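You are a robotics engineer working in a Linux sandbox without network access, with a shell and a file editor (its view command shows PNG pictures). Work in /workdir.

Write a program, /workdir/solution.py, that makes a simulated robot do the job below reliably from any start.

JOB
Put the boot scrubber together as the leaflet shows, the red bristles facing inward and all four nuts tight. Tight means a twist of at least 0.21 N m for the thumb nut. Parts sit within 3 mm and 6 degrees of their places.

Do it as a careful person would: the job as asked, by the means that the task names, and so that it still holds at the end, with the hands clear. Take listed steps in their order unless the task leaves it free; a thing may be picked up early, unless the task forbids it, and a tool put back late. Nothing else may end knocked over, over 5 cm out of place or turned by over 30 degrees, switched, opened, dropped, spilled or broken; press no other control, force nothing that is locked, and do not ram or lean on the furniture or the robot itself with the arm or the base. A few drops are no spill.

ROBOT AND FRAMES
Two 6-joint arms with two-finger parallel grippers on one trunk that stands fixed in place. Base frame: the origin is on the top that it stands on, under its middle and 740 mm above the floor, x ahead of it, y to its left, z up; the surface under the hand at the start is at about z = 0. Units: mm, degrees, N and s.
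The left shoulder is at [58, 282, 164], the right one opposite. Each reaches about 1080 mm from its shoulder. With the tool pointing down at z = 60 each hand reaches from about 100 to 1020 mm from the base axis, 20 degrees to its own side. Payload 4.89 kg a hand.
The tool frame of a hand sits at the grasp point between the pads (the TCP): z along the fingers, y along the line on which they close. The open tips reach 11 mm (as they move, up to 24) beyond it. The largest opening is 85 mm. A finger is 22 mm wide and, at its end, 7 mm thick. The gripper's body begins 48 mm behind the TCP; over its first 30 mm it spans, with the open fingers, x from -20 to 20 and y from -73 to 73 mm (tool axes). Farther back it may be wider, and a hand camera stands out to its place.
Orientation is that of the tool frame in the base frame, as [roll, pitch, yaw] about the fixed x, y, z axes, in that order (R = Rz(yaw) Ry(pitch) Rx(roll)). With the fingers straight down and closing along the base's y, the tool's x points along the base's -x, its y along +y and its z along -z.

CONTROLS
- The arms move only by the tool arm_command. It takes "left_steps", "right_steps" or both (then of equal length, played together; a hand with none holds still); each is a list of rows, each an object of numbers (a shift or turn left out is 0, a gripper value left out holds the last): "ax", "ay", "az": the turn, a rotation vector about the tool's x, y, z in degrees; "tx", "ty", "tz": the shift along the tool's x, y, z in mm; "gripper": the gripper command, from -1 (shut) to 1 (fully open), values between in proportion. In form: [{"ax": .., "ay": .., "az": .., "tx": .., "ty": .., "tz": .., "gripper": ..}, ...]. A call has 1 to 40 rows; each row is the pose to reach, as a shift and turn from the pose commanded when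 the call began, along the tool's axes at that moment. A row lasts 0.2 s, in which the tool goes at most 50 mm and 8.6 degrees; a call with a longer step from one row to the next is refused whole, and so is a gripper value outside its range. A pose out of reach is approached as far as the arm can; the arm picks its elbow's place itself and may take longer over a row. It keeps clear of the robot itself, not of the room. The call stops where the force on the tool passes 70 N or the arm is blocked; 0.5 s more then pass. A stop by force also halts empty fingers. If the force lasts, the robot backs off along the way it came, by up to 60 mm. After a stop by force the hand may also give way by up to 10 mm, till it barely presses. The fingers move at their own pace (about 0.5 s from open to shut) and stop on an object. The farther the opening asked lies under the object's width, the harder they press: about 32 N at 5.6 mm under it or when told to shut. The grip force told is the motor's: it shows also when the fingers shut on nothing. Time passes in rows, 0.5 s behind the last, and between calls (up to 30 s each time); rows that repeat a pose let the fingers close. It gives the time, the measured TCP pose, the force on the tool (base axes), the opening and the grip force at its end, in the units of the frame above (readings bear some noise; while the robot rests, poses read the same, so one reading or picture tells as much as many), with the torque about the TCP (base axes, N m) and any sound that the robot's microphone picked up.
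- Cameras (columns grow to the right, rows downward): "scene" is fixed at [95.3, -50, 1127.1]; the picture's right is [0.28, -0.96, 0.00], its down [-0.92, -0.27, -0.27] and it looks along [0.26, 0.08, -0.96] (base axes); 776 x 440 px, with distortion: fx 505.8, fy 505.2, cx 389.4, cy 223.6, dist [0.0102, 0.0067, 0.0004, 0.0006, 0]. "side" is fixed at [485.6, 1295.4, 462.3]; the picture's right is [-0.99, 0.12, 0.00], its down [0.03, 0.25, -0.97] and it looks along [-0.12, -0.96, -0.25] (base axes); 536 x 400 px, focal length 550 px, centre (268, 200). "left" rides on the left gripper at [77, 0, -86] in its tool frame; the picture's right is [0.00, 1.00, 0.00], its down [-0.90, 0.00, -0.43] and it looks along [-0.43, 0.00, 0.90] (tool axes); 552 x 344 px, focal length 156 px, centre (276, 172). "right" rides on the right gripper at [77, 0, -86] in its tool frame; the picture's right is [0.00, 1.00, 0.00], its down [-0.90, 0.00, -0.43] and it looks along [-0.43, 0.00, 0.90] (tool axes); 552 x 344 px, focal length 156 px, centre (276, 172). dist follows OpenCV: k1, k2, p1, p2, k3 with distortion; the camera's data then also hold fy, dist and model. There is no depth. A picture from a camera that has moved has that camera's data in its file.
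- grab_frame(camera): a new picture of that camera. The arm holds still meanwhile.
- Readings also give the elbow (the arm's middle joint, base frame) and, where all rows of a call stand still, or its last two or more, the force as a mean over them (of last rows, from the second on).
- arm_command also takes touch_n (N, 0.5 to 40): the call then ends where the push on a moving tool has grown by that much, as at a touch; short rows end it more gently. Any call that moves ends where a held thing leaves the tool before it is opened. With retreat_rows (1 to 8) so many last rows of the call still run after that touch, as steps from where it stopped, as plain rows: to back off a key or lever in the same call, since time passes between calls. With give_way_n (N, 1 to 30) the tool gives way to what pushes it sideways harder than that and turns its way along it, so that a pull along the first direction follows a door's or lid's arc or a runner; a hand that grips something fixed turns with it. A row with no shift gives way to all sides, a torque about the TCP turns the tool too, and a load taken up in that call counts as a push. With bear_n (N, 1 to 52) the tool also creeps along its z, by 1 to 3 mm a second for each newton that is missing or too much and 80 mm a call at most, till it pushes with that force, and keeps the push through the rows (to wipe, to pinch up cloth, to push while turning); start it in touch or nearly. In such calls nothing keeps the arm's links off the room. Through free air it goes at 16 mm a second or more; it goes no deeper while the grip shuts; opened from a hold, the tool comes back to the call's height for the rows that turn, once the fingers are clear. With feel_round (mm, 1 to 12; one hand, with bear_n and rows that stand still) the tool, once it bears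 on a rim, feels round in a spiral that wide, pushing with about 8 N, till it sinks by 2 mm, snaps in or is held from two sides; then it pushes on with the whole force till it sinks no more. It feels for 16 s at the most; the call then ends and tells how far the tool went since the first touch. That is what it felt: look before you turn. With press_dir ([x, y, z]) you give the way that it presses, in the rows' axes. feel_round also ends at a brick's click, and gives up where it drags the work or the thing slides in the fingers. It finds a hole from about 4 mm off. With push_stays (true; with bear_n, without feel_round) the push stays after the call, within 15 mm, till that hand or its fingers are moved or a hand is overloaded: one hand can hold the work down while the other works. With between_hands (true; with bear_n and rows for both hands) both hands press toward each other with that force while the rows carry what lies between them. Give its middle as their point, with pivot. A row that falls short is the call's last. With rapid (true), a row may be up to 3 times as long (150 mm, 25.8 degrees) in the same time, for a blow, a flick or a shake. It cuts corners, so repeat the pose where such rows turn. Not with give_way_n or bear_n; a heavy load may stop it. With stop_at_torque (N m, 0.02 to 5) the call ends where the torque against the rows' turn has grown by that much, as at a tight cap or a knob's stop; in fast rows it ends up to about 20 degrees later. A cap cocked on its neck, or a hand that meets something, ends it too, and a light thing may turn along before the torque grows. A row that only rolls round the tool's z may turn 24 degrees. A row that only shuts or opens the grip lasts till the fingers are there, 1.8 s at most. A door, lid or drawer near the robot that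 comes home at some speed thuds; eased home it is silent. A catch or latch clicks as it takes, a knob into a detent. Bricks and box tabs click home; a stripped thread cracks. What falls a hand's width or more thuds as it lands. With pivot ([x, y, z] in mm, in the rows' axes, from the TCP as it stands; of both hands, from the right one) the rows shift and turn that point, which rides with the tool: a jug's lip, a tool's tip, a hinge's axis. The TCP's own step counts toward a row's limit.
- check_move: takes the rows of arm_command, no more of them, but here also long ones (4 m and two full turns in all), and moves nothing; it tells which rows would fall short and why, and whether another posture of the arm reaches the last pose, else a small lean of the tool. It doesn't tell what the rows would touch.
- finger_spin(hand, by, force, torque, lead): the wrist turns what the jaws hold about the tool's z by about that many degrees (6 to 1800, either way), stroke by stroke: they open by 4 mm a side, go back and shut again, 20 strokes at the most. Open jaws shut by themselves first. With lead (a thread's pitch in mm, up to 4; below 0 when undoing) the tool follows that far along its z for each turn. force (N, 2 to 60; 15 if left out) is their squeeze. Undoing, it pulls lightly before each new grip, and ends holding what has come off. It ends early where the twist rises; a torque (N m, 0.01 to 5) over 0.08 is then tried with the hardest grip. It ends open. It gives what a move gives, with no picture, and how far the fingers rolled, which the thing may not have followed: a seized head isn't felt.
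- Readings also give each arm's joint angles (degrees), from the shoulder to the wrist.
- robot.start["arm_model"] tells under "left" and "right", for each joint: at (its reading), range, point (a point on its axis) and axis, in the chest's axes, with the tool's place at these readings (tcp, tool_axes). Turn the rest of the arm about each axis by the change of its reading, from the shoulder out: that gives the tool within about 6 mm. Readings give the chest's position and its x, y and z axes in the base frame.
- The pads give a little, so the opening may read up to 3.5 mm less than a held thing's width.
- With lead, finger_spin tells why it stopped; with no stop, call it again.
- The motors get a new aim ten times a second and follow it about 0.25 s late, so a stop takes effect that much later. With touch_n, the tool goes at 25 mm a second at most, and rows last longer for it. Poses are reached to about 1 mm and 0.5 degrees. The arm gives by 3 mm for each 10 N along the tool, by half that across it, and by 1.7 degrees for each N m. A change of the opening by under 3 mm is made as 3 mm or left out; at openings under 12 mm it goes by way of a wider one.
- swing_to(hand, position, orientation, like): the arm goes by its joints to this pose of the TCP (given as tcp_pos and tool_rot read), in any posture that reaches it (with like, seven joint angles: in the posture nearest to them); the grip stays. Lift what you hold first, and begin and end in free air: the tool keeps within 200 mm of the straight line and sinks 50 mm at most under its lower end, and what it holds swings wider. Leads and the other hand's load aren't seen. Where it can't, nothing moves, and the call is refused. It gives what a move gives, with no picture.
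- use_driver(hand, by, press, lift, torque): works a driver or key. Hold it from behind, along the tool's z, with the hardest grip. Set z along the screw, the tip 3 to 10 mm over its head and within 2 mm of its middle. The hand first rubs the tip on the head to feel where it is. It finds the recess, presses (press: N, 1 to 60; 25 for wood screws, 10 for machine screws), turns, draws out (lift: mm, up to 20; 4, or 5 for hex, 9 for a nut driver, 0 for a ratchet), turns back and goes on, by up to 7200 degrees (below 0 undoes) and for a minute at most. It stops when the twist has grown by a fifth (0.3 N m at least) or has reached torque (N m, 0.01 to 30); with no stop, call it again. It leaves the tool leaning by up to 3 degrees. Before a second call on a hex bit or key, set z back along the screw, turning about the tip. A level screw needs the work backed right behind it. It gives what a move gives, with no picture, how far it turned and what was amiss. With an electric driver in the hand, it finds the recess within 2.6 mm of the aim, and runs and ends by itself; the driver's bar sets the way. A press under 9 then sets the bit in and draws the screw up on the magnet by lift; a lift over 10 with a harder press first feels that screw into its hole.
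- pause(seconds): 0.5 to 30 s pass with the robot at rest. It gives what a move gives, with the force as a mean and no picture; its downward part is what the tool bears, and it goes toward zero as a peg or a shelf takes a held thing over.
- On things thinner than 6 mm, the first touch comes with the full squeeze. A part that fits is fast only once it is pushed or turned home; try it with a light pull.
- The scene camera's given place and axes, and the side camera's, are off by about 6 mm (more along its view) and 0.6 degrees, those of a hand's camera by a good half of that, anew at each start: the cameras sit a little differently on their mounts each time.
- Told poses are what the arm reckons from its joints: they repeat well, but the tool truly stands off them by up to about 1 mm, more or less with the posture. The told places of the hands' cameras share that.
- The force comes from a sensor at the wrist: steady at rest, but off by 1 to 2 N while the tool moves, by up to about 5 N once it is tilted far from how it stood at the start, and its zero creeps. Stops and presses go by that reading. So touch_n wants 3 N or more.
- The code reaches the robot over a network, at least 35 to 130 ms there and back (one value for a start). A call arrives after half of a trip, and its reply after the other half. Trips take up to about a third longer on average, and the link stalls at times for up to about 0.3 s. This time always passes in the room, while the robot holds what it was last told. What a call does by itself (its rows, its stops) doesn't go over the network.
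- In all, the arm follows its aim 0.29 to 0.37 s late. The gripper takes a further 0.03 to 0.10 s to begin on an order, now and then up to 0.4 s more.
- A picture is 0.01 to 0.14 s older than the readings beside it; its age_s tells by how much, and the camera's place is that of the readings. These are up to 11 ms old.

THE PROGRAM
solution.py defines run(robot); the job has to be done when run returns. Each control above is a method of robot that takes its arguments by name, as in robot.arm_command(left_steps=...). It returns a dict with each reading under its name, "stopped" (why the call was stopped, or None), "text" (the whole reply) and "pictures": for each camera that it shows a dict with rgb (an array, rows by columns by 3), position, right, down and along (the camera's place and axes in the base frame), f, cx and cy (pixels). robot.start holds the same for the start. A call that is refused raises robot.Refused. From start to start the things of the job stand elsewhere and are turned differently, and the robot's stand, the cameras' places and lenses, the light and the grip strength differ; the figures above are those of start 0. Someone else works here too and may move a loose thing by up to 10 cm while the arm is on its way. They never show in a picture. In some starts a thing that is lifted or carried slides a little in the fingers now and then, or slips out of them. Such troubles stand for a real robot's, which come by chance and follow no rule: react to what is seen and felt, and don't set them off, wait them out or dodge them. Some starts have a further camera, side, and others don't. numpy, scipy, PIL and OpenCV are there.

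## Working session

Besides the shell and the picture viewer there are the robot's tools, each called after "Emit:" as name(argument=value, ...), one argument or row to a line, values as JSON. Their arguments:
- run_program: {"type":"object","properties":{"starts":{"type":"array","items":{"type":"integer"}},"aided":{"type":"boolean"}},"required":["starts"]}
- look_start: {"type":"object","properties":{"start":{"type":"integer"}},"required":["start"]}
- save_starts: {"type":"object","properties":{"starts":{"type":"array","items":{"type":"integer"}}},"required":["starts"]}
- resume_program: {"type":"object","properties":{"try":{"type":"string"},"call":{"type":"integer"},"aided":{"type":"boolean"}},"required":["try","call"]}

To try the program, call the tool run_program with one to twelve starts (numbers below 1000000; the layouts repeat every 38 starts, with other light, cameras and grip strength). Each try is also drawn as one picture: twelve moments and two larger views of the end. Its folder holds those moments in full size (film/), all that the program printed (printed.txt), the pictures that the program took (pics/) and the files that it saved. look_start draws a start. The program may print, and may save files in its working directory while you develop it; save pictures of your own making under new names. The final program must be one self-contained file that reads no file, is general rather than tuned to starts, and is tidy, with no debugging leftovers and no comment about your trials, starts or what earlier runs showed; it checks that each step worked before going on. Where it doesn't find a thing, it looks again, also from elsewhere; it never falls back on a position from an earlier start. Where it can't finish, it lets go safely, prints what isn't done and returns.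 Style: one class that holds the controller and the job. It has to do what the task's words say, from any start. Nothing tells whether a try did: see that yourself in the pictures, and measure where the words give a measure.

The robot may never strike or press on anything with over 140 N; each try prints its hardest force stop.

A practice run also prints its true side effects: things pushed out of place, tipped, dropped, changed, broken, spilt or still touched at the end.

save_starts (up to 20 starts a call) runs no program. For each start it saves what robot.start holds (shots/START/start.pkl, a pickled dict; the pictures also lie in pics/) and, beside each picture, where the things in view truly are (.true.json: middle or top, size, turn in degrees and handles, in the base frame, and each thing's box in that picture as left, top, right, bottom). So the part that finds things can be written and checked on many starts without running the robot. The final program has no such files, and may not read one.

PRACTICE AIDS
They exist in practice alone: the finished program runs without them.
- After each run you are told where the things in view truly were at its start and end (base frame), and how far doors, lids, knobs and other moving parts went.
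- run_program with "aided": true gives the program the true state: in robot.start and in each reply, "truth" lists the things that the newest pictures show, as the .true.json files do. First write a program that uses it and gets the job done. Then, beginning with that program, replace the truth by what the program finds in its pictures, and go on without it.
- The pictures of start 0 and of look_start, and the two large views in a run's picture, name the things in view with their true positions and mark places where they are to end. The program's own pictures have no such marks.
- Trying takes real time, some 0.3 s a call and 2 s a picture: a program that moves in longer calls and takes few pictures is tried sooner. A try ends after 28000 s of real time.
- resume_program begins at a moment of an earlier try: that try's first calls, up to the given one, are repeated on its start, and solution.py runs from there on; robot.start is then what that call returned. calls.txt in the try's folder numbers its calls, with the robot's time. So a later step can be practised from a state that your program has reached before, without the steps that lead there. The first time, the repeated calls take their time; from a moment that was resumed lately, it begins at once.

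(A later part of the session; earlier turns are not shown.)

```bash
cd /workdir && cat src/f_job.py
```

```text
    # ---------------------------------------------------------------- handling the parts

    def choose(self, kind, seat, failures):
        """The hand and part that promise most, and the heading to come with; what has fallen goes first."""
        options = []
        for part, hand in itertools.product(self.loose, SIDE):
            across = part.pose[1, 3] * SIDE[hand]
            if part.kind == kind and across > -260:
                grasp = next(self.grasps(hand, part, seat), Record(merit=-30, state=np.zeros(6)))
                worth = (grasp.merit + 400 * min(part.score, CLEAR) + 200 * part.stray + min(across, 0) / 4
                         - abs(self.state[hand][1]) / 25
                         - 70 * sum(hand == side and apart(part.pose, pose) < 20 for side, pose in failures))
                options.append((worth, hand, part, grasp.state[3]))
        if not options:
            raise RuntimeError(f"a {kind} was not found")
        return max(options, key=lambda option: option[0])[1:]

    def drag(self, hand, point, shift, press, part=None):
        """Feels for a thing at the point with shut fingers, goes so much deeper and slides it along by the shift."""
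        states = backed([[*point, heading, lean, 0] for heading in range(-180, 181, 20) for lean in (0, -25, 25)], tip_reach(0))
        shift = np.r_[shift, 0, 0, 0]
        passed = [raised(states, 70)] + [raised(states + share * shift, 12) for share in (0, 0.5, 1)[:3 if part else 1]]
        room = np.min([np.minimum(self.arm_room(hand, s, 0), self.hand_room(hand, s, 0, skip=part)) for s in passed], axis=0)
        merit = np.minimum(room, 15) - np.abs(states[:, 4]) / 3 - np.abs(states[:, 3] - self.state[hand][3]) / 100
        for i in np.argsort(-merit)[:6]:
            if room[i] > 0 and self.travel(hand, raised(states[i], 70), 0.0, [states[i], states[i] + shift]):
                if not self.move(hand, raised(states[i], -15), step=2.2, touch_n=4.0):
                    self.move(hand, raised(self.state[hand], -press))
                    self.move(hand, self.state[hand] + shift, step=1.3, touch_n=40)
                    self.settle(hand)
                self.move(hand, raised(self.state[hand], 70), step=10.0)
                return

    def make_room(self, hand):
        """Slides the base, by the corner of a pocket, away from a shoulder that would strike a stud as it turns."""
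        start = self.base[hand]
        for _ in range(3):
            base = self.base[hand]
            away = min(apply(base, [(x, y, 0) for x, y in STUDS]) - SHOULDER * [1, SIDE[hand], 0], key=norm)
            by = min(SHOULDER_SWEEP + 9 - norm(away), 40 - apart(base, start))
            if by < 7:
                return
            corner = np.sign(away @ base[:3, :3]) * [50, 4, 0] + BASE_TOP * UP
            self.drag(hand, apply(base, corner), unit(away) * (by + 12), -3)
            self.spot_base(hand)
            self.base = dict.fromkeys(SIDE, self.base[hand])

    def pick(self, hand, part, seat, doubt):
        """Takes the part and lifts it. With doubt, a last look makes sure that it still lies there."""
        start, slow = (120, 120) if part.stray else (75, 45)
        grasp = next((grasp for grasp in self.grasps(hand, part, seat)
                      if self.travel(hand, backed(grasp.state, start), grasp.opening, [grasp.state])), None)
        if grasp is None:
            return False
        view = self.look(hand)
        if doubt and part.rest.upright and not self.shows(hand, view, part.rest.model, part.pose, 3.5, part.rest.period > 1):
            self.hunt.vacant.append(part)
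            return False
        if not (self.move(hand, backed(grasp.state, slow)) and self.feel_toward(hand, grasp.state, 8.0)):
            self.move(hand, backed(grasp.state, start))
            return False
        miss = np.linalg.inv(tool_frame(self.measured_state(hand))) @ tool_frame(grasp.state)
        held = frame(miss[0, 3], 0, miss[2, 3], pitch=np.degrees(miss[0, 2])) @ grasp.held
        self.grip(hand, 0)
        load = self.load[hand] = Record(kind=part.kind, rest=part.rest, gripped=held, held=held, direct=grasp.direct)
        if not self.holds(hand):
            self.hunt.vacant.append(part)
            self.let_go(hand)
            return False
        view = self.look(hand)
        load.imprint = imprint(view, placed(MODELS[part.kind], view.tool @ held))
        self.forget(part)
        if part.rest is IN_HOLDER:
            self.holder = part.pose @ frame(z=-HOLDER_FLOOR)
        if self.move(hand, raised(self.state[hand], 20), step=15.0):
            clear = backed(self.state[hand], 50)
            cramped = self.arm_room(hand, clear[None], self.width(hand), load)[0] < 5
            self.move(hand, self.way_out(hand, self.state[hand], self.width(hand)) if cramped else clear)
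        return True

    def follow_load(self, hand):
        """Looks how far the load has slid in the fingers; the plate, seen edge on, doesn't show it."""
        load, view = self.load[hand], self.look(hand)
        if self.holds(hand) and load.kind != "mud plate" and load.imprint:
            load.held = slip(view, load.imprint, KIT[load.kind].round) @ load.gripped
        return view

    def set_aside(self, hand):
        """Sets the load down: on a free part of the bench and the right way up, as far as the grasp allows."""
        load = self.load[hand]
        places = (self.aside_states(hand, *release) for release in load.rest.releases)
        state = next((state for states in places for state in states[:3] + states[3:40:7] if self.holds(hand)
                      and self.travel(hand, raised(state, 70), onward=[state, backed(state, 75)])), None)
        if state is None:
            state = raised(self.state[hand], -lowest(self.state[hand][None], load_balls(load))[0])
        self.settle(hand)
        if self.holds(hand):
            self.feel_toward(hand, raised(state, -4), 5.0)
        if not self.holds(hand):
            return False
        self.move(hand, raised(self.state[hand], 1.5))
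        pose = tool_frame(self.state[hand]) @ load.held
        self.let_go(hand)
        self.loose.append(Record(kind=load.kind, rest=load.rest, pose=pose, score=0.0, stray=load.kind == "mud plate"))
        return self.inspect(hand, self.loose[-1], self.state[hand][3]) is not None

    def hand_over(self, giver):
        """Passes the plate, which the giver holds by its edges, to the other hand; tells which hand has it then."""
        load, taker = self.load[giver], other_hand(giver)
        slide = np.linalg.inv(load.held)[0, 3]
        options = []
        for x, roll in itertools.product((330, 270), (45, -45)):
            for offer in holding_states(frame(x, 0, 170, roll=roll), load.held, 15):
                plate = upright(load.kind, tool_frame(offer) @ load.held)
                inward, down = -tool_axes(offer)[1:, 2] * [SIDE[giver], 1]
                for take in grasp_states(plate, slides=[slide - np.copysign(55, slide)]) if min(inward, down) > 0.5 else []:
                    room = min(check(hand, state[None], 52)[0] for check in (self.arm_room, self.hand_room)
                               for hand, state in ((giver, offer), (taker, take)))
                    options.append((min(room, 40) + 20 * inward, room, offer, take, plate))
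        for _, room, offer, take, plate in sorted(options, key=lambda option: -option[0])[:6]:
            if not (room > 10 and self.holds(giver) and self.travel(giver, offer)
                    and self.travel(taker, backed(take, 75), 25.0, [take])):
                continue
            self.settle(taker)
            held = np.linalg.inv(tool_frame(take)) @ plate.pose
            take[:3] += (self.measured_state(giver) - offer)[:3]
            if self.feel_toward(taker, take, 4.0):
                self.grip(taker, 0)
                self.load[taker] = Record(kind=load.kind, rest=plate.rest, held=held, direct=True)
                if self.holds(taker):
                    self.let_go(giver)
                    return taker
                self.let_go(taker)
            self.move(taker, backed(take, 75))
            self.park(taker)
        return giver

    def proudness(self, hand, seat):
        """How far the load is above the seat."""
        return (tool_frame(self.measured_state(hand)) @ self.load[hand].held)[2, 3] - seat[2]

    def gauge(self, hand, seat):
        """Touches the load down on the rim of the seat below, to feel how far it has slid out of the fingers."""
        load, above = self.load[hand], self.state[hand]
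        beside = above + np.r_[9 * tool_axes(above)[:, 0], 0, 0, 0]
        if self.move(hand, beside) and not self.feel_toward(hand, raised(beside, -HOVER - 4), 4.0):
            self.settle(hand)
            load.held = frame(z=self.proudness(hand, seat) + seat[2] - KIT[load.kind].entry) @ load.held
        self.move(hand, beside, step=10.0)
        self.move(hand, above)

    def lower_in(self, hand, seat, reach):
        """Lowers the load into the seat below, feeling round so far if it catches; tells whether it went home."""
        load, spec = self.load[hand], KIT[self.load[hand].kind]
        if load.kind == "mud plate":
            self.gauge(hand, seat)
        states = holding_states(self.base[hand] @ frame(*seat), load.held, spec.period)
        home = states[np.abs(states[:, 3] - self.state[hand][3]).argmin()]
        self.move(hand, raised(home, spec.entry + SAG - seat[2]), step=10.0)
        self.feel_toward(hand, raised(home, -8))
        if self.holds(hand) and self.proudness(hand, seat) > 2.5:
            self.call("arm_command", **{hand + "_steps": [{}] * 3}, bear_n=10, feel_round=reach)
            self.state[hand] = self.measured_state(hand)
            if self.proudness(hand, seat) > 2.5:
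                self.feel_toward(hand, raised(self.state[hand], home[2] - 8 - self.state[hand][2]))
                self.follow_load(hand)
        if self.holds(hand) and -6 < self.proudness(hand, seat) < spec.proud:
            return True
        self.move(hand, raised(self.state[hand], spec.entry + HOVER - seat[2] - self.proudness(hand, seat)), step=10.0)
        return False

    def insert(self, hand, seat):
        """Carries the load to the seat, puts it in and lets go; tells whether it is seen to sit there."""
        load, spec = self.load[hand], KIT[self.load[hand].kind]
        measured = False
        for reach in (4, 6, 9):
            if not any(self.holds(hand) and self.travel(hand, raised(state, spec.entry + HOVER - seat[2]), onward=[state])
                       for state in self.seat_states(hand, load.kind, seat, load.held)[:8]):
                return False
            if not (self.base_stayed(hand, self.follow_load(hand)) or measured):
                before, measured = self.base[hand], True
                self.locate_base(hand)
                self.base[other_hand(hand)] = self.base[hand] @ np.linalg.inv(before) @ self.base[other_hand(hand)]
            elif self.holds(hand) and self.lower_in(hand, seat, reach):
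                self.let_go(hand, back=45.0)
                return self.sits(hand, load.kind, seat)
        return False

    def sits(self, hand, kind, seat):
        return self.shows(hand, self.look(hand), MODELS[kind], self.base[hand] @ frame(*seat), 6.0, not KIT[kind].round)

    def spin(self, hand, by):
        """Turns the nut between the fingers; tells how far, and whether it then withstood the full twist."""
        reply = self.call("finger_spin", hand=hand, by=by, force=15, torque=NUT_TORQUE, lead=float(np.copysign(NUT_PITCH, by)))
        self.state[hand] = self.measured_state(hand)
        return abs(reply.get("fingers rolled", 0.0)), "rose to the torque" in str(reply["stopped"])

    def tighten(self, hand, seat):
        """Spins the nut that rests on the stud all the way down until it is tight; False if it isn't on the stud."""
        held = np.linalg.inv(tool_frame(grasp_states(upright("thumb nut", frame()))[0]))
        run_down = 0.0
        for state in self.seat_states(hand, "thumb nut", seat, held)[:12:2]:
            if not self.travel(hand, raised(state, 40), 49.0, [state]):
                continue
            self.settle(hand)
            self.move(hand, raised(state, 20))
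            tight = False
            for _ in range(5):
                if not tight and self.move(hand, raised(state, -min(run_down, NUT_RUN)), step=8.0):
                    turned, tight = self.spin(hand, 1800)
                    run_down += turned / 360 * NUT_PITCH
            if tight and run_down < 0.7 * NUT_RUN:
                run_down, tight = max(run_down - self.spin(hand, -120)[0] / 360 * NUT_PITCH, 0), False
                self.grip(hand, 49.0)
            self.move(hand, raised(self.state[hand], 45), step=15.0)
            if tight or not self.sits(hand, "thumb nut", seat):
                return tight
        raise RuntimeError("a thumb nut would not go tight")

    def fit(self, kind, seat):
        """Fills the seat with a part of the kind, whatever slips or is moved on the way."""
        failures = []
        for _ in range(40):
            self.search(kind)
            hand, part, heading = self.choose(kind, seat, failures)
            seen = self.inspect(hand, part, heading)
            tried = seen and any(apart(seen.pose, pose) < 3 for _, pose in failures)
            if not (seen and self.pick(hand, seen, seat, doubt=not tried)):
                failures.append((hand, (seen or part).pose))
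                if tried:
                    shift = self.free_direction(hand, seen)
                    self.drag(hand, middle_of(seen) + UP * seen.rest.size[2] / 2, shift, 2, seen)
                    seen.pose = frame(*shift) @ seen.pose
                continue
            if kind == "mud plate" and not seen.rest.upright:
                hand = self.hand_over(hand)
            if self.load[hand].direct and self.insert(hand, seat) and (kind != "thumb nut" or self.tighten(hand, seat)):
                self.fitted.append((kind, seat if kind != "thumb nut" else np.subtract(seat, [0, 0, NUT_RUN, 0])))
                return
            if not (self.holds(hand) and self.set_aside(hand)):
                self.load[hand] = None
                self.begin_search(self.state[hand][:3])
                self.search(kind, views=1)
        raise RuntimeError(f"a {kind} would not go into its place")

    # ---------------------------------------------------------------- the job

    def assemble(self):
        self.get_bearings()
        for hand in SIDE:
            self.make_room(hand)
        for hand in ("right", "left"):
            self.survey(hand)
        for kind, spec in KIT.items():
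            self.begin_search(np.mean([part.pose[:3, 3] for part in self.loose if part.kind == kind] or [UP], axis=0))
            for seat in spec.seats:
                self.fit(kind, seat)
            self.loose = [part for part in self.loose if part.kind != kind]

    def withdraw(self):
        """Sets down whatever is still held and takes both hands clear."""
        for hand in sorted(SIDE, key=lambda side: self.load[side] is None):
            if self.holds(hand):
                self.set_aside(hand)
            self.load[hand] = None
            self.park(hand)

    def run(self):
        for stage in (self.assemble, self.withdraw):
            try:
                stage()
            except Exception as trouble:
                missing = ", ".join(f"{self.needed(kind)} x {kind}" for kind in KIT if self.needed(kind))
                print(f"Stopped: {trouble}. Not fitted: {missing or 'nothing'}.")


def run(robot):
    BootScrubberJob(robot).run()
```

```bash
cd /workdir && ls runs/023_start202/pics | grep png | tr '\n' ' '; echo; sed -n 85,120p runs/023_start202/calls.txt; cat mont.py; cat mk.sh; cat src/z_dev.py
```

```text
000_left.png 000_right.png 000_scene.png 000_side.png 007_right.png 012_right.png 016_right.png 021_right.png 025_right.png 030_right.png 035_right.png 040_right.png 047_right.png 052_right.png 061_left.png 066_left.png 070_left.png 075_left.png 080_left.png 085_left.png 090_left.png 095_left.png 099_left.png 104_left.png 110_left.png 115_left.png 121_left.png 130_left.png 135_left.png 141_left.png 145_left.png 150_left.png 154_left.png 158_left.png 163_left.png 176_left.png 
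85 96.9 s grab_frame
86 97.1 s check_move
87 100.2 s arm_command
88 101.2 s pause
89 101.3 s grab_frame
90 110.3 s check_move
91 112.9 s arm_command
92 114.0 s arm_command
93 115.0 s pause
94 115.1 s grab_frame
95 117.0 s check_move
96 118.6 s arm_command
97 119.6 s pause
98 119.7 s grab_frame
99 120.7 s arm_command
100 123.6 s arm_command
101 125.4 s arm_command
102 126.4 s pause
103 126.4 s grab_frame
104 127.6 s arm_command
105 128.8 s arm_command
106 128.9 s check_move
107 130.2 s arm_command
108 132.7 s arm_command
109 134.0 s arm_command
110 135.0 s pause
111 135.1 s grab_frame
112 135.9 s check_move
113 137.4 s arm_command
114 138.5 s pause
115 138.6 s grab_frame
116 139.4 s check_move
117 143.6 s arm_command
118 147.7 s arm_command
119 148.7 s pause
120 148.7 s grab_frame
import sys,cv2,numpy as np
def mont(ims,cols,out,scale=1.0,labels=None):
    ims=[cv2.imread(i) if isinstance(i,str) else i for i in ims]
    ims=[cv2.resize(i,None,fx=scale,fy=scale,interpolation=cv2.INTER_AREA if scale<1 else cv2.INTER_CUBIC) for i in ims]
    h=max(i.shape[0] for i in ims);w=max(i.shape[1] for i in ims)
    rows=(len(ims)+cols-1)//cols
    M=np.zeros((rows*h,cols*w,3),np.uint8)
    for k,i in enumerate(ims):
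        if i.ndim==2: i=np.dstack([i]*3)
        M[k//cols*h:k//cols*h+i.shape[0],k%cols*w:k%cols*w+i.shape[1]]=i
        if labels: cv2.putText(M,str(labels[k]),(k%cols*w+3,k//cols*h+15),0,0.5,(0,255,255),1)
    cv2.imwrite(out,M)
if __name__=='__main__':
    mont(sys.argv[4:],int(sys.argv[2]),sys.argv[1],float(sys.argv[3]),[a[-28:] for a in sys.argv[4:]])
#!/bin/sh
# mk.sh final | dev [NOSPIN] [extra file]
cd /workdir
cat src/a_head.py src/b_vision.py src/b2_find.py src/c_class.py src/d_plan.py src/e_look.py src/f_job.py > final.py
if [ "$1" = final ]; then cp final.py solution.py; else (cat final.py; echo "NOSPIN=${2:-0}"; cat src/z_dev.py $3) > solution.py; fi
python -m py_compile solution.py && wc -l final.py


import pickle,traceback,time,sys
LOG=[]
np.set_printoptions(suppress=True,linewidth=200,precision=1)
def log(*a):
    with open('dev.txt','a') as f: print(len(LOG),int(J.reading['time']),*a,file=f)
def true_pose(t):
    k=t['name']; c=t['centre']
    if 'base' in k: return frame(c[0],c[1],0,t['yaw'])@frame(y=20.5)
    if k=='leaflet': return frame(c[0],c[1],0,t['yaw']+90)@frame(x=-96)
    return frame(c[0],c[1],t['foot_top_z'][0],t['yaw']-90*(k=='side brush'))
def brief(x):
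    if isinstance(x,Record):
        if hasattr(x,'rest') and hasattr(x,'pose'): return f"<{x.kind[:3]}{[i for i,r in enumerate(RESTS+[BASE]) if r is x.rest][0]} {middle_of(x).round().astype(int)} {yaw_of(x.pose):.0f} {x.score:.2f}>"
        if hasattr(x,'state'): return f"<g {x.state.round()} {x.opening} {x.direct}>"
        return '<>'
    if isinstance(x,(list,tuple)): return '('+' '.join(brief(y) for y in x[:5])+')'
    if isinstance(x,np.ndarray): return str((np.r_[x[:3,3],yaw_of(x)] if x.ndim==2 else x).round(1))
    if isinstance(x,float): return f'{x:.2f}'
    return str(x)
LAST={}
_align,_likeness,_slip=align,likeness,slip
def align(views,model,pose,*a,**k):
    r=_align(views,model,pose,*a,**k); LAST['d']=apart(r,pose); return r
def likeness(*a,**k):
    r=LAST['l']=_likeness(*a,**k); return r
if NOSPIN: NUT_RUN=0
class Dev(BootScrubberJob):
    def call(self,control,**k):
        r=super().call(control,**k)
        if control=='check_move' and r.get('text')!='refused': return r
        if r.get('text')=='refused': log('REFUSED',control,r['stopped']); return r
        if control=='grab_frame':
            h=k['camera']; LOG.append(dict(tag=[f.name for f in traceback.extract_stack() if f.name not in('w','call','look','look_from')][-1],hand=h,pic={a:b for a,b in r['pictures'][h].items() if a!='rgb'},truth=r.get('truth'),state=self.state[h].copy(),states=dict(self.state),width=self.width(h),load=self.load[h] and dict(kind=self.load[h].kind,held=self.load[h].held),fitted=list(self.fitted),base=dict(self.base),mount=self.mount[h].copy(),leaflet=self.leaflet,holder=self.holder,png=cv2.imencode('.png',r['pictures'][h]['rgb'])[1],loose=[([i for i,q in enumerate(RESTS) if q is p.rest][0],p.pose,p.score) for p in self.loose]))
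            return r
        x=[l for l in r['text'].split('\n') if l and 'joints allow' not in l and not l.startswith(('left_','right_','chest','time','stops so far'))]
        if x and not ('touch_n' in k and "row's line" in str(r['stopped']) and len(x)<3): log('TEXT',control,' | '.join(x)[:400])
        return r
    def move(self,hand,goal,**k):
        ok=super().move(hand,goal,**k)
        if not ok and 'touch_n' not in k: log('SHORT',(self.measured_state(hand)-goal).round(1),goal.round())
        return ok
    def way_to(self,hand,goal,*a):
        r=super().way_to(hand,goal,*a)
        if r is None: log('NOWAY',hand,self.state[hand].round(),goal.round(),len(list(itertools.islice(self.routes(hand,self.state[hand],goal,self.width(hand)),2))))
        return r
    def near_truth(self,kind,p):
        c=[t for t in self.reading.get('truth') or [] if t['name']==kind]
        if not c: return ''
        t=min(c,key=lambda t:norm(t['centre']-p)); return f"true {(t['centre']-p).round(1)} tilt {t['tilt']} yaw {t['yaw']}"
    def extra(self,name,a,r):
        if name=='measure_tilt': return f'tilt {tilt_of(a[1].pose):.0f}'
        if name=='inspect' and r: return self.near_truth(r.kind,middle_of(r))
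        if name in('shows','base_stayed'): return f"d {LAST['d']:.1f} like {LAST['l']:.2f}"
        if name=='follow_load':
            L=self.load[a[0]]; m=L.held@np.linalg.inv(getattr(L,"gripped",L.held))
            return f"slid {m[:3,3].round(1)} {tilt_of(m):.1f} w {self.width(a[0])} "+self.near_truth(L.kind,apply(r.tool@L.held,[0,0,KIT[L.kind].size[2]/2]))
        if name=='locate_base': return f"{brief(self.base[a[0]])} mount {self.mount[a[0]].round(2)} like {LAST['l']:.2f}"
        if name=='get_bearings': return brief(self.base['left'])+brief(self.leaflet)
        if name=='survey': return ' '.join(map(brief,self.loose))
        if name=='pick': return f"{self.state[a[0]].round()} w {self.width(a[0])} direct {self.load[a[0]] and self.load[a[0]].direct}"
        if name=='lower_in': return f"proud {self.proudness(a[0],a[1]):.1f} force {self.reading[a[0]+'_force']}"
        return ''
    def review(self,hand,view,middle,radius,*a,**k):
        old=list(self.loose); t=time.process_time(); r=super().review(hand,view,middle,radius,*a,**k)
        same=lambda p,L: any(p.rest is q.rest and apart(p.pose,q.pose)<15 for q in L)
        log('review',radius,f'{time.process_time()-t:.1f}s','+',*[brief(p) for p in self.loose if not same(p,old)],'-',*[brief(p) for p in old if not same(p,self.loose)])
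        return r
    if NOSPIN:
        def tighten(self,hand,seat): return True
def wrapm(name):
    f=getattr(Dev,name)
    def w(self,*a,**k):
        r=f(self,*a,**k); log(name.upper() if r is not None and r is not True and not r or (name=='inspect' and r is None) else name,*[brief(x) for x in a if not isinstance(x,list)],'->',brief(r),self.extra(name,a,r)); return r
    setattr(Dev,name,w)
for n in 'get_bearings locate_base survey inspect shows base_stayed pick follow_load set_aside lower_in insert tighten fit drag hand_over measure_tilt'.split():
    if hasattr(Dev,n): wrapm(n)
for n in ('assemble','withdraw'):
    def g(self,f=getattr(Dev,n)):
        try: f(self)
        except Exception: log('CRASH',traceback.format_exc()); raise
    setattr(Dev,n,g)
def run(robot):
    global J
    J=Dev(robot)
    try: J.run()
    except Exception: log('CRASH',traceback.format_exc())
    log('END',len(J.fitted),'cpu',int(time.process_time()))
    pickle.dump(LOG,open('log.pkl','wb'))
```

View /workdir/runs/023_start202/film.png

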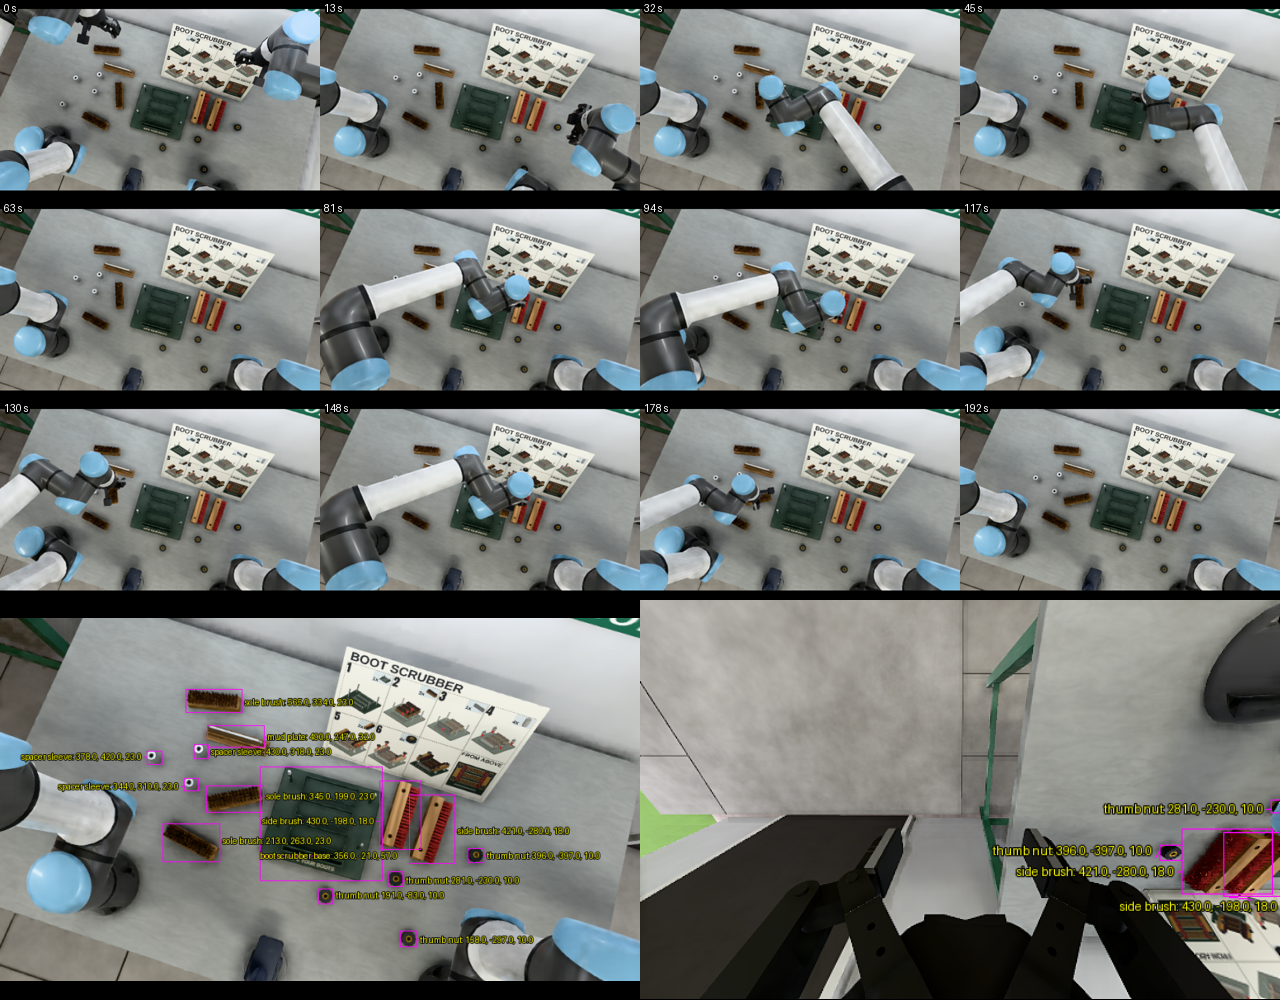

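```bash
cd /workdir && P=runs/023_start202/pics; python mont.py v/a.png 3 0.9 $P/070_left.png $P/075_left.png $P/080_left.png $P/130_left.png $P/135_left.png $P/141_left.png $P/145_left.png $P/150_left.png $P/154_left.png; cat src/b_vision.py
```

```text
# ------------------------------------------------------------------------ seeing
# Things are found by drawing their models into a hand camera's view and shifting them until the
# drawing agrees with the picture. Colours are relative to the grey of the bench.

# Material: red, green, blue, and how much darker and brighter than that it may look.
MATERIALS = {
    "bench": (1, 1, 1, 0.35, 1.2), "green": (0.25, 0.37, 0.29, 0.2, 1.6), "print": (0.85, 0.86, 0.76, 0.7, 1.6),
    "mirror": (1.1, 1.1, 1.1, 0.1, 2.3), "steel": (1.26, 1.26, 1.3, 0.65, 2.4), "dark": (0.22, 0.21, 0.2, 0.1, 2.2),
    "wood": (1.2, 0.84, 0.41, 0.35, 1.6), "brown": (0.42, 0.24, 0.1, 0.3, 1.6), "red": (0.85, 0.15, 0.12, 0.3, 1.7),
    "brass": (1.36, 1.09, 0.4, 0.4, 1.8), "paper": (1.5, 1.45, 1.35, 0.5, 1.8), "shade": (0.9, 0.9, 0.9, 0.6, 1.1),
    "sheet": (1, 1, 1.03, 0.7, 1.7),
}
# Red, green and blue are compared as brightness and two hues; brightness varies most and counts least.
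CHANNELS = np.array([[0.2, 0.7, 0.45], [0.2, 0.0, -0.9], [0.2, -0.7, 0.45]], np.float32)
COLOURS = np.array([values[:3] for values in MATERIALS.values()], np.float32) @ CHANNELS
GAINS = np.array([values[3:] for values in MATERIALS.values()])
NOISE = 2.5e-4
TRACE, FAINT, LIKELY, CLEAR = 0.22, 0.4, 0.55, 0.7


def box(material, length, width, bottom, top, x=0.0, y=0.0, is_round=False, pitch=0.0):
    return Record(material=list(MATERIALS).index(material), pose=frame(x, y, (bottom + top) / 2, pitch=pitch),
                  half=np.array([length, width, top - bottom]) / 2, round=is_round)


def rod(material, diameter, bottom, top, x=0.0, y=0.0):
    return box(material, diameter, diameter, bottom, top, x, y, True)


MODELS = {
    "base": [box("green", 249, 224, 0, 14, y=-20.5), box("green", 150, 14, 14, 35, y=-106),
             box("print", 112, 10, 15, 16, y=-123)]
            + [rod("steel", 7.2, STUD_TOP - 3, STUD_TOP, x, y) for x, y in STUDS],
    "holder": [box("wood", 160, 40, 0, 6), box("wood", 152, 16, 6, 24), box("brown", 142, 7, 23, 24.1)],
    "leaflet": [box("paper", 2, LEAFLET_SIZE[0], 0, LEAFLET_SIZE[1])],
    "sole brush": [box("wood", 130, 36, 0, 21), box("brown", 124, 31, 21, 42)],
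    "mud plate": [box("mirror", 140, 5, 0, 44), box("mirror", 124, 5, 44, 51), box("steel", 124, 4.9, 51, 52)]
                 + [box("mirror", 11.2, 5, 38.4, 49.6, x, pitch=45) for x in (-62, 62)],
    "spacer sleeve": [rod("mirror", 22, 0.5, 45.5), rod("steel", 21.8, 0, 46), rod("mirror", 11, -0.1, 46.1),
                      rod("dark", 7, -0.2, 46.2)],
    "side brush": [box("wood", 160, 28, 0, 36, y=-13), box("red", 152, 25, 2, 34, y=13.5)]
                  + [rod("dark", 9.5, -0.1, 36.1, x, -13) for x in (-58, 58)],
    "thumb nut": [rod("dark", 32, 6.5, 18.5), rod("brass", 15, 0.1, 19), rod("brass", 19, 0, 6.5),
                  rod("dark", 8, -0.1, 19.1)],
}
CORNERS = np.array(list(itertools.product((-1, 1), repeat=3)))


def placed(solids, pose):
    return [Record(**{**vars(solid), "pose": pose @ solid.pose}) for solid in solids]


def arm_solids(hand, state):
    """Rods that cover the foot, shoulder and upper arm, and the stand."""
    solids = []
    for start, end, radius in arm_links(hand, state[None]).trunk:
        start, end = (point[0] * [1, SIDE[hand], 1] for point in (start, end))
        pose = frame(*start)
        pose[:3, :3] = Rotation.align_vectors([end - start], [UP])[0].as_matrix()
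        solids += placed([rod("dark", 2 * radius, -0.4 * radius, norm(end - start) + 0.6 * radius)], pose)
    return solids


def nudged(pose, change):
    """The pose shifted by change[:3] and turned by change[3:], both along its own axes."""
    step = frame(*change[:3])
    step[:3, :3] = Rotation.from_rotvec(change[3:], degrees=True).as_matrix()
    return pose @ step


def camera_of(view):
    return nudged(view.told, view.mount)


def project(view, points):
    local = apply(np.linalg.inv(camera_of(view)), points)
    return local[..., :2] / np.maximum(local[..., 2:], 5) * view.focal + view.centre


def corners_of(solids):
    return np.concatenate([apply(solid.pose, CORNERS * solid.half) for solid in solids])


def window_of(view, solids, margin):
    pixels = project(view, corners_of(solids))
    low, high = (np.clip(end, 0, view.rays.shape[1::-1]).astype(int) for end in (pixels.min(0) - margin, pixels.max(0) + margin + 2))
    return np.s_[low[1]:high[1], low[0]:high[0]]


def cast(view, solids, window=np.s_[0:, 0:]):
    """For each pixel of the window: the depth of the nearest solid and which face of which material it shows."""
    camera = camera_of(view)
    depth = np.zeros(view.rays.shape[:2], np.float32)
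    depth[window] = np.inf
    face = np.zeros(depth.shape, np.uint8)
    for solid in solids:
        patch = window_of(view, [solid], 1)
        inside = depth[patch] > 0
        local = np.linalg.inv(solid.pose) @ camera
        eye, rays = local[:3, 3] / solid.half, view.rays[patch][inside] @ local[:3, :3].T / solid.half + 1e-12
        middle, reach = -eye / rays, 1 / np.abs(rays)
        if solid.round:
            square = rays[:, 0] ** 2 + rays[:, 1] ** 2
            middle[:, 0] = middle[:, 1] = -rays[:, :2] @ eye[:2] / square
            spread = middle[:, 0] ** 2 - (eye[:2] @ eye[:2] - 1) / square
            reach[:, 0] = reach[:, 1] = np.sign(spread) * np.sqrt(np.abs(spread))
        entry = (middle - reach).max(1)
        hit = (entry > 0) & (entry < np.minimum((middle + reach).min(1), depth[patch][inside]))
        inside[inside] = hit
        depth[patch][inside] = entry[hit]
        face[patch][inside] = 3 * solid.material + (middle - reach)[hit].argmax(1)
    return depth[window], face[window]


def blurred(image, sigma):
    return cv2.GaussianBlur(image.astype(np.float32), (0, 0), sigma)


def grown(mask, by):
    disc = cv2.getStructuringElement(cv2.MORPH_ELLIPSE, (2 * int(by) + 1,) * 2)
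    return cv2.dilate(mask.astype(np.uint8), disc) > 0


def make_view(picture, mount, tool, opening, body, scene):
    """A picture made ready for measuring: without the robot, and evenly lit like a grey bench."""
    height, width = picture["rgb"].shape[:2]
    told = frame(*picture["position"])
    told[:3, :3] = Rotation.from_matrix(np.array([picture[key] for key in ("right", "down", "along")]).T).as_matrix()
    view = Record(told=told, mount=mount, tool=tool, focal=picture["f"],
                  centre=np.array([picture["cx"], picture["cy"]]) - 0.5)
    pixels = np.dstack(np.meshgrid(np.arange(width), np.arange(height)))
    dither = pixels @ np.array([[0.7549, 0.4142], [0.5698, 0.7321]]) % 1 - 0.5
    view.rays = np.dstack([(pixels + dither - view.centre) / view.focal, np.ones((height, width))])

    tip = tip_reach(opening)
    gripper = [box("dark", 42, 160, -130, -46)]
    for side in (-1, 1):
        gripper += [box("dark", 24, 15, tip - 40, tip + 1, y=side * (opening / 2 + 7.5)),
                    box("dark", 42, 45 + opening / 4, -60, tip - 35, y=side * (25 + 3 * opening / 8))]
    hidden = np.isfinite(cast(view, placed(gripper, tool) + body)[0])
    view.valid = ~hidden

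    camera = camera_of(view)
    rays = view.rays @ camera[:3, :3].T
    ground = camera[:2, 3] + rays[..., :2] * camera[2, 3] / np.maximum(-rays[..., 2:], 0.01)
    bench = ~grown(hidden | np.isfinite(cast(view, scene)[0]), 3) & on_bench(ground)
    bench |= bench.sum() < 500
    rgb = picture["rgb"].astype(np.float32) + 1
    smooth = blurred(rgb, 1.5)
    light = smooth.mean(-1)
    bench &= light > 0.55 * np.percentile(light[bench], 75)
    tint = np.median((smooth / light[..., None])[bench], axis=0)
    bench &= norm(smooth / light[..., None] - tint) < 0.09
    level = np.median(light[bench])
    for sigma, tolerance in ((25, 0.6), (9, 0.3)):
        even = bench & (np.abs(np.log(light / level)) < tolerance)
        level = (blurred(light * even, sigma) + 0.03 * level) / (blurred(even, sigma) + 0.03)
    view.image = (rgb / tint / level[..., None]).astype(np.float32) @ CHANNELS
    return view


def painted(faces, seen, zone, sigma, leeway=1.0):
    """The faces in their materials' colours, each as bright as it is seen."""
    present = np.unique(faces)
    cover = np.array([blurred(faces == face, np.hypot(sigma, 0.6)) for face in present])
    material = present // 3 % len(MATERIALS)
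    colours, shares = COLOURS[material], cover[:, zone]
    gains = np.linalg.solve(shares @ shares.T * (colours @ colours.T) + 0.01 * np.eye(len(present)),
                            (shares @ seen[zone] * colours).sum(1) + 0.01)
    gains = np.clip(gains, GAINS[material, 0] / leeway, GAINS[material, 1] * leeway)
    return np.tensordot(cover, colours * gains[:, None], (0, 0))


def compare(view, solids, scene, sigma):
    """Draws the solids into the scene and sets the drawing beside the picture; None if too little is in view."""
    window = window_of(view, solids, 3 * sigma + 4)
    (depth, faces), (scene_depth, scene_faces) = cast(view, solids, window), cast(view, scene, window)
    own = depth < scene_depth
    if min(own.shape) < 5 or (own & view.valid[window]).sum() < 25:
        return None
    zone = grown(own, 2 * sigma + 1) & ~grown(~view.valid[window], sigma)
    if not zone.any():
        return None
    seen = blurred(view.image[window], sigma)
    drawn = painted(np.where(own, faces + 3 * len(MATERIALS), scene_faces), seen, zone, sigma)
    nearest = ndimage.distance_transform_edt(~own, return_distances=False, return_indices=True)
    depth = ndimage.minimum_filter(depth[tuple(nearest)], 3)
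    pixels = project(view, corners_of(solids))
    framed = np.prod(np.ptp(np.clip(pixels, 0, view.rays.shape[1::-1]), axis=0) / np.ptp(pixels, axis=0))
    return Record(seen=seen, drawn=drawn, zone=zone, scene_faces=scene_faces,
                  points=(view.rays[window] * depth[..., None])[zone], shown=view.valid[window][own].mean() * framed)


def in_sight(view, solids):
    """Which share of the solids is in the picture and not behind the robot."""
    match = compare(view, solids, [], 1.0)
    return match.shown if match else 0.0


def likeness(view, solids, scene, noise=NOISE, sheen=0.0):
    """Which share of the picture's difference from the known scene the solids explain (1 at best).

    noise: the contrast that is too weak to count; sheen: the share of smooth differences that is overlooked.
    """
    match = compare(view, solids, scene, 1.0)
    if match is None:
        return 0.0

    def misfit(drawing):
        error = (match.seen - drawing) * match.zone[..., None]
        smooth = blurred(error, 3)[match.zone] / blurred(match.zone, 3)[match.zone, None]
        return ((error[match.zone] - sheen * smooth) ** 2).mean() + noise

    without = painted(match.scene_faces, match.seen, match.zone, 1.0, leeway=5)
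    return (1 - misfit(match.drawn) / misfit(without)) * min(1.0, 0.4 + match.shown)


def align(views, model, pose, freedoms, scene=(), sigmas=(3, 2, 1.4, 1, 1, 1), mount=None):
    """The pose at which the model agrees best with the views.

    freedoms: rows of shifts and turns along the pose's axes that it may make. A camera mount that
    the views share is corrected along with the pose if it is given.
    """
    count = len(freedoms)
    for sigma in sigmas:
        slopes, errors = [], []
        for view in views:
            match = compare(view, placed(model, pose), scene, sigma)
            if match is None:
                continue
            down, right = (slope[match.zone] for slope in np.gradient(match.drawn, axis=(0, 1)))
            x, y, z = match.points.T[..., None]
            pull = np.dstack([right, down, -(right * x + down * y) / z]) * (view.focal / z)[..., None]
            to_model = np.linalg.inv(pose) @ camera_of(view)
            push = -pull @ to_model[:3, :3].T
            slope = np.dstack([push, np.radians(np.cross(apply(to_model, match.points)[:, None], push))]) @ freedoms.T
            if mount is not None:
                slope = np.dstack([slope, pull, np.radians(np.cross(match.points[:, None], pull))])
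            error = (match.seen - match.drawn)[match.zone]
            trust = 1 / np.hypot(1, norm(error) / (2.5 * np.sqrt((error ** 2).sum(1).mean())))
            slopes.append((slope * trust[:, None, None]).reshape(-1, slope.shape[-1]))
            errors.append((error * trust[:, None]).ravel())
        if not slopes:
            break
        slopes, errors = np.concatenate(slopes), np.concatenate(errors)
        change = np.linalg.solve(slopes.T @ slopes + 1e-4 * np.eye(slopes.shape[1]), slopes.T @ errors)
        pose = nudged(pose, np.clip(change[:count], -8, 8) @ freedoms)
        if mount is not None:
            mount += change[count:]
    return pose


def sliding(pose, turning=True):
    """The freedoms of a thing that rests on something level."""
    axes = pose[:3, :3]
    return np.array([np.r_[axes[0], 0, 0, 0], np.r_[axes[1], 0, 0, 0], np.r_[0, 0, 0, axes[2]]])[:2 + turning]
```

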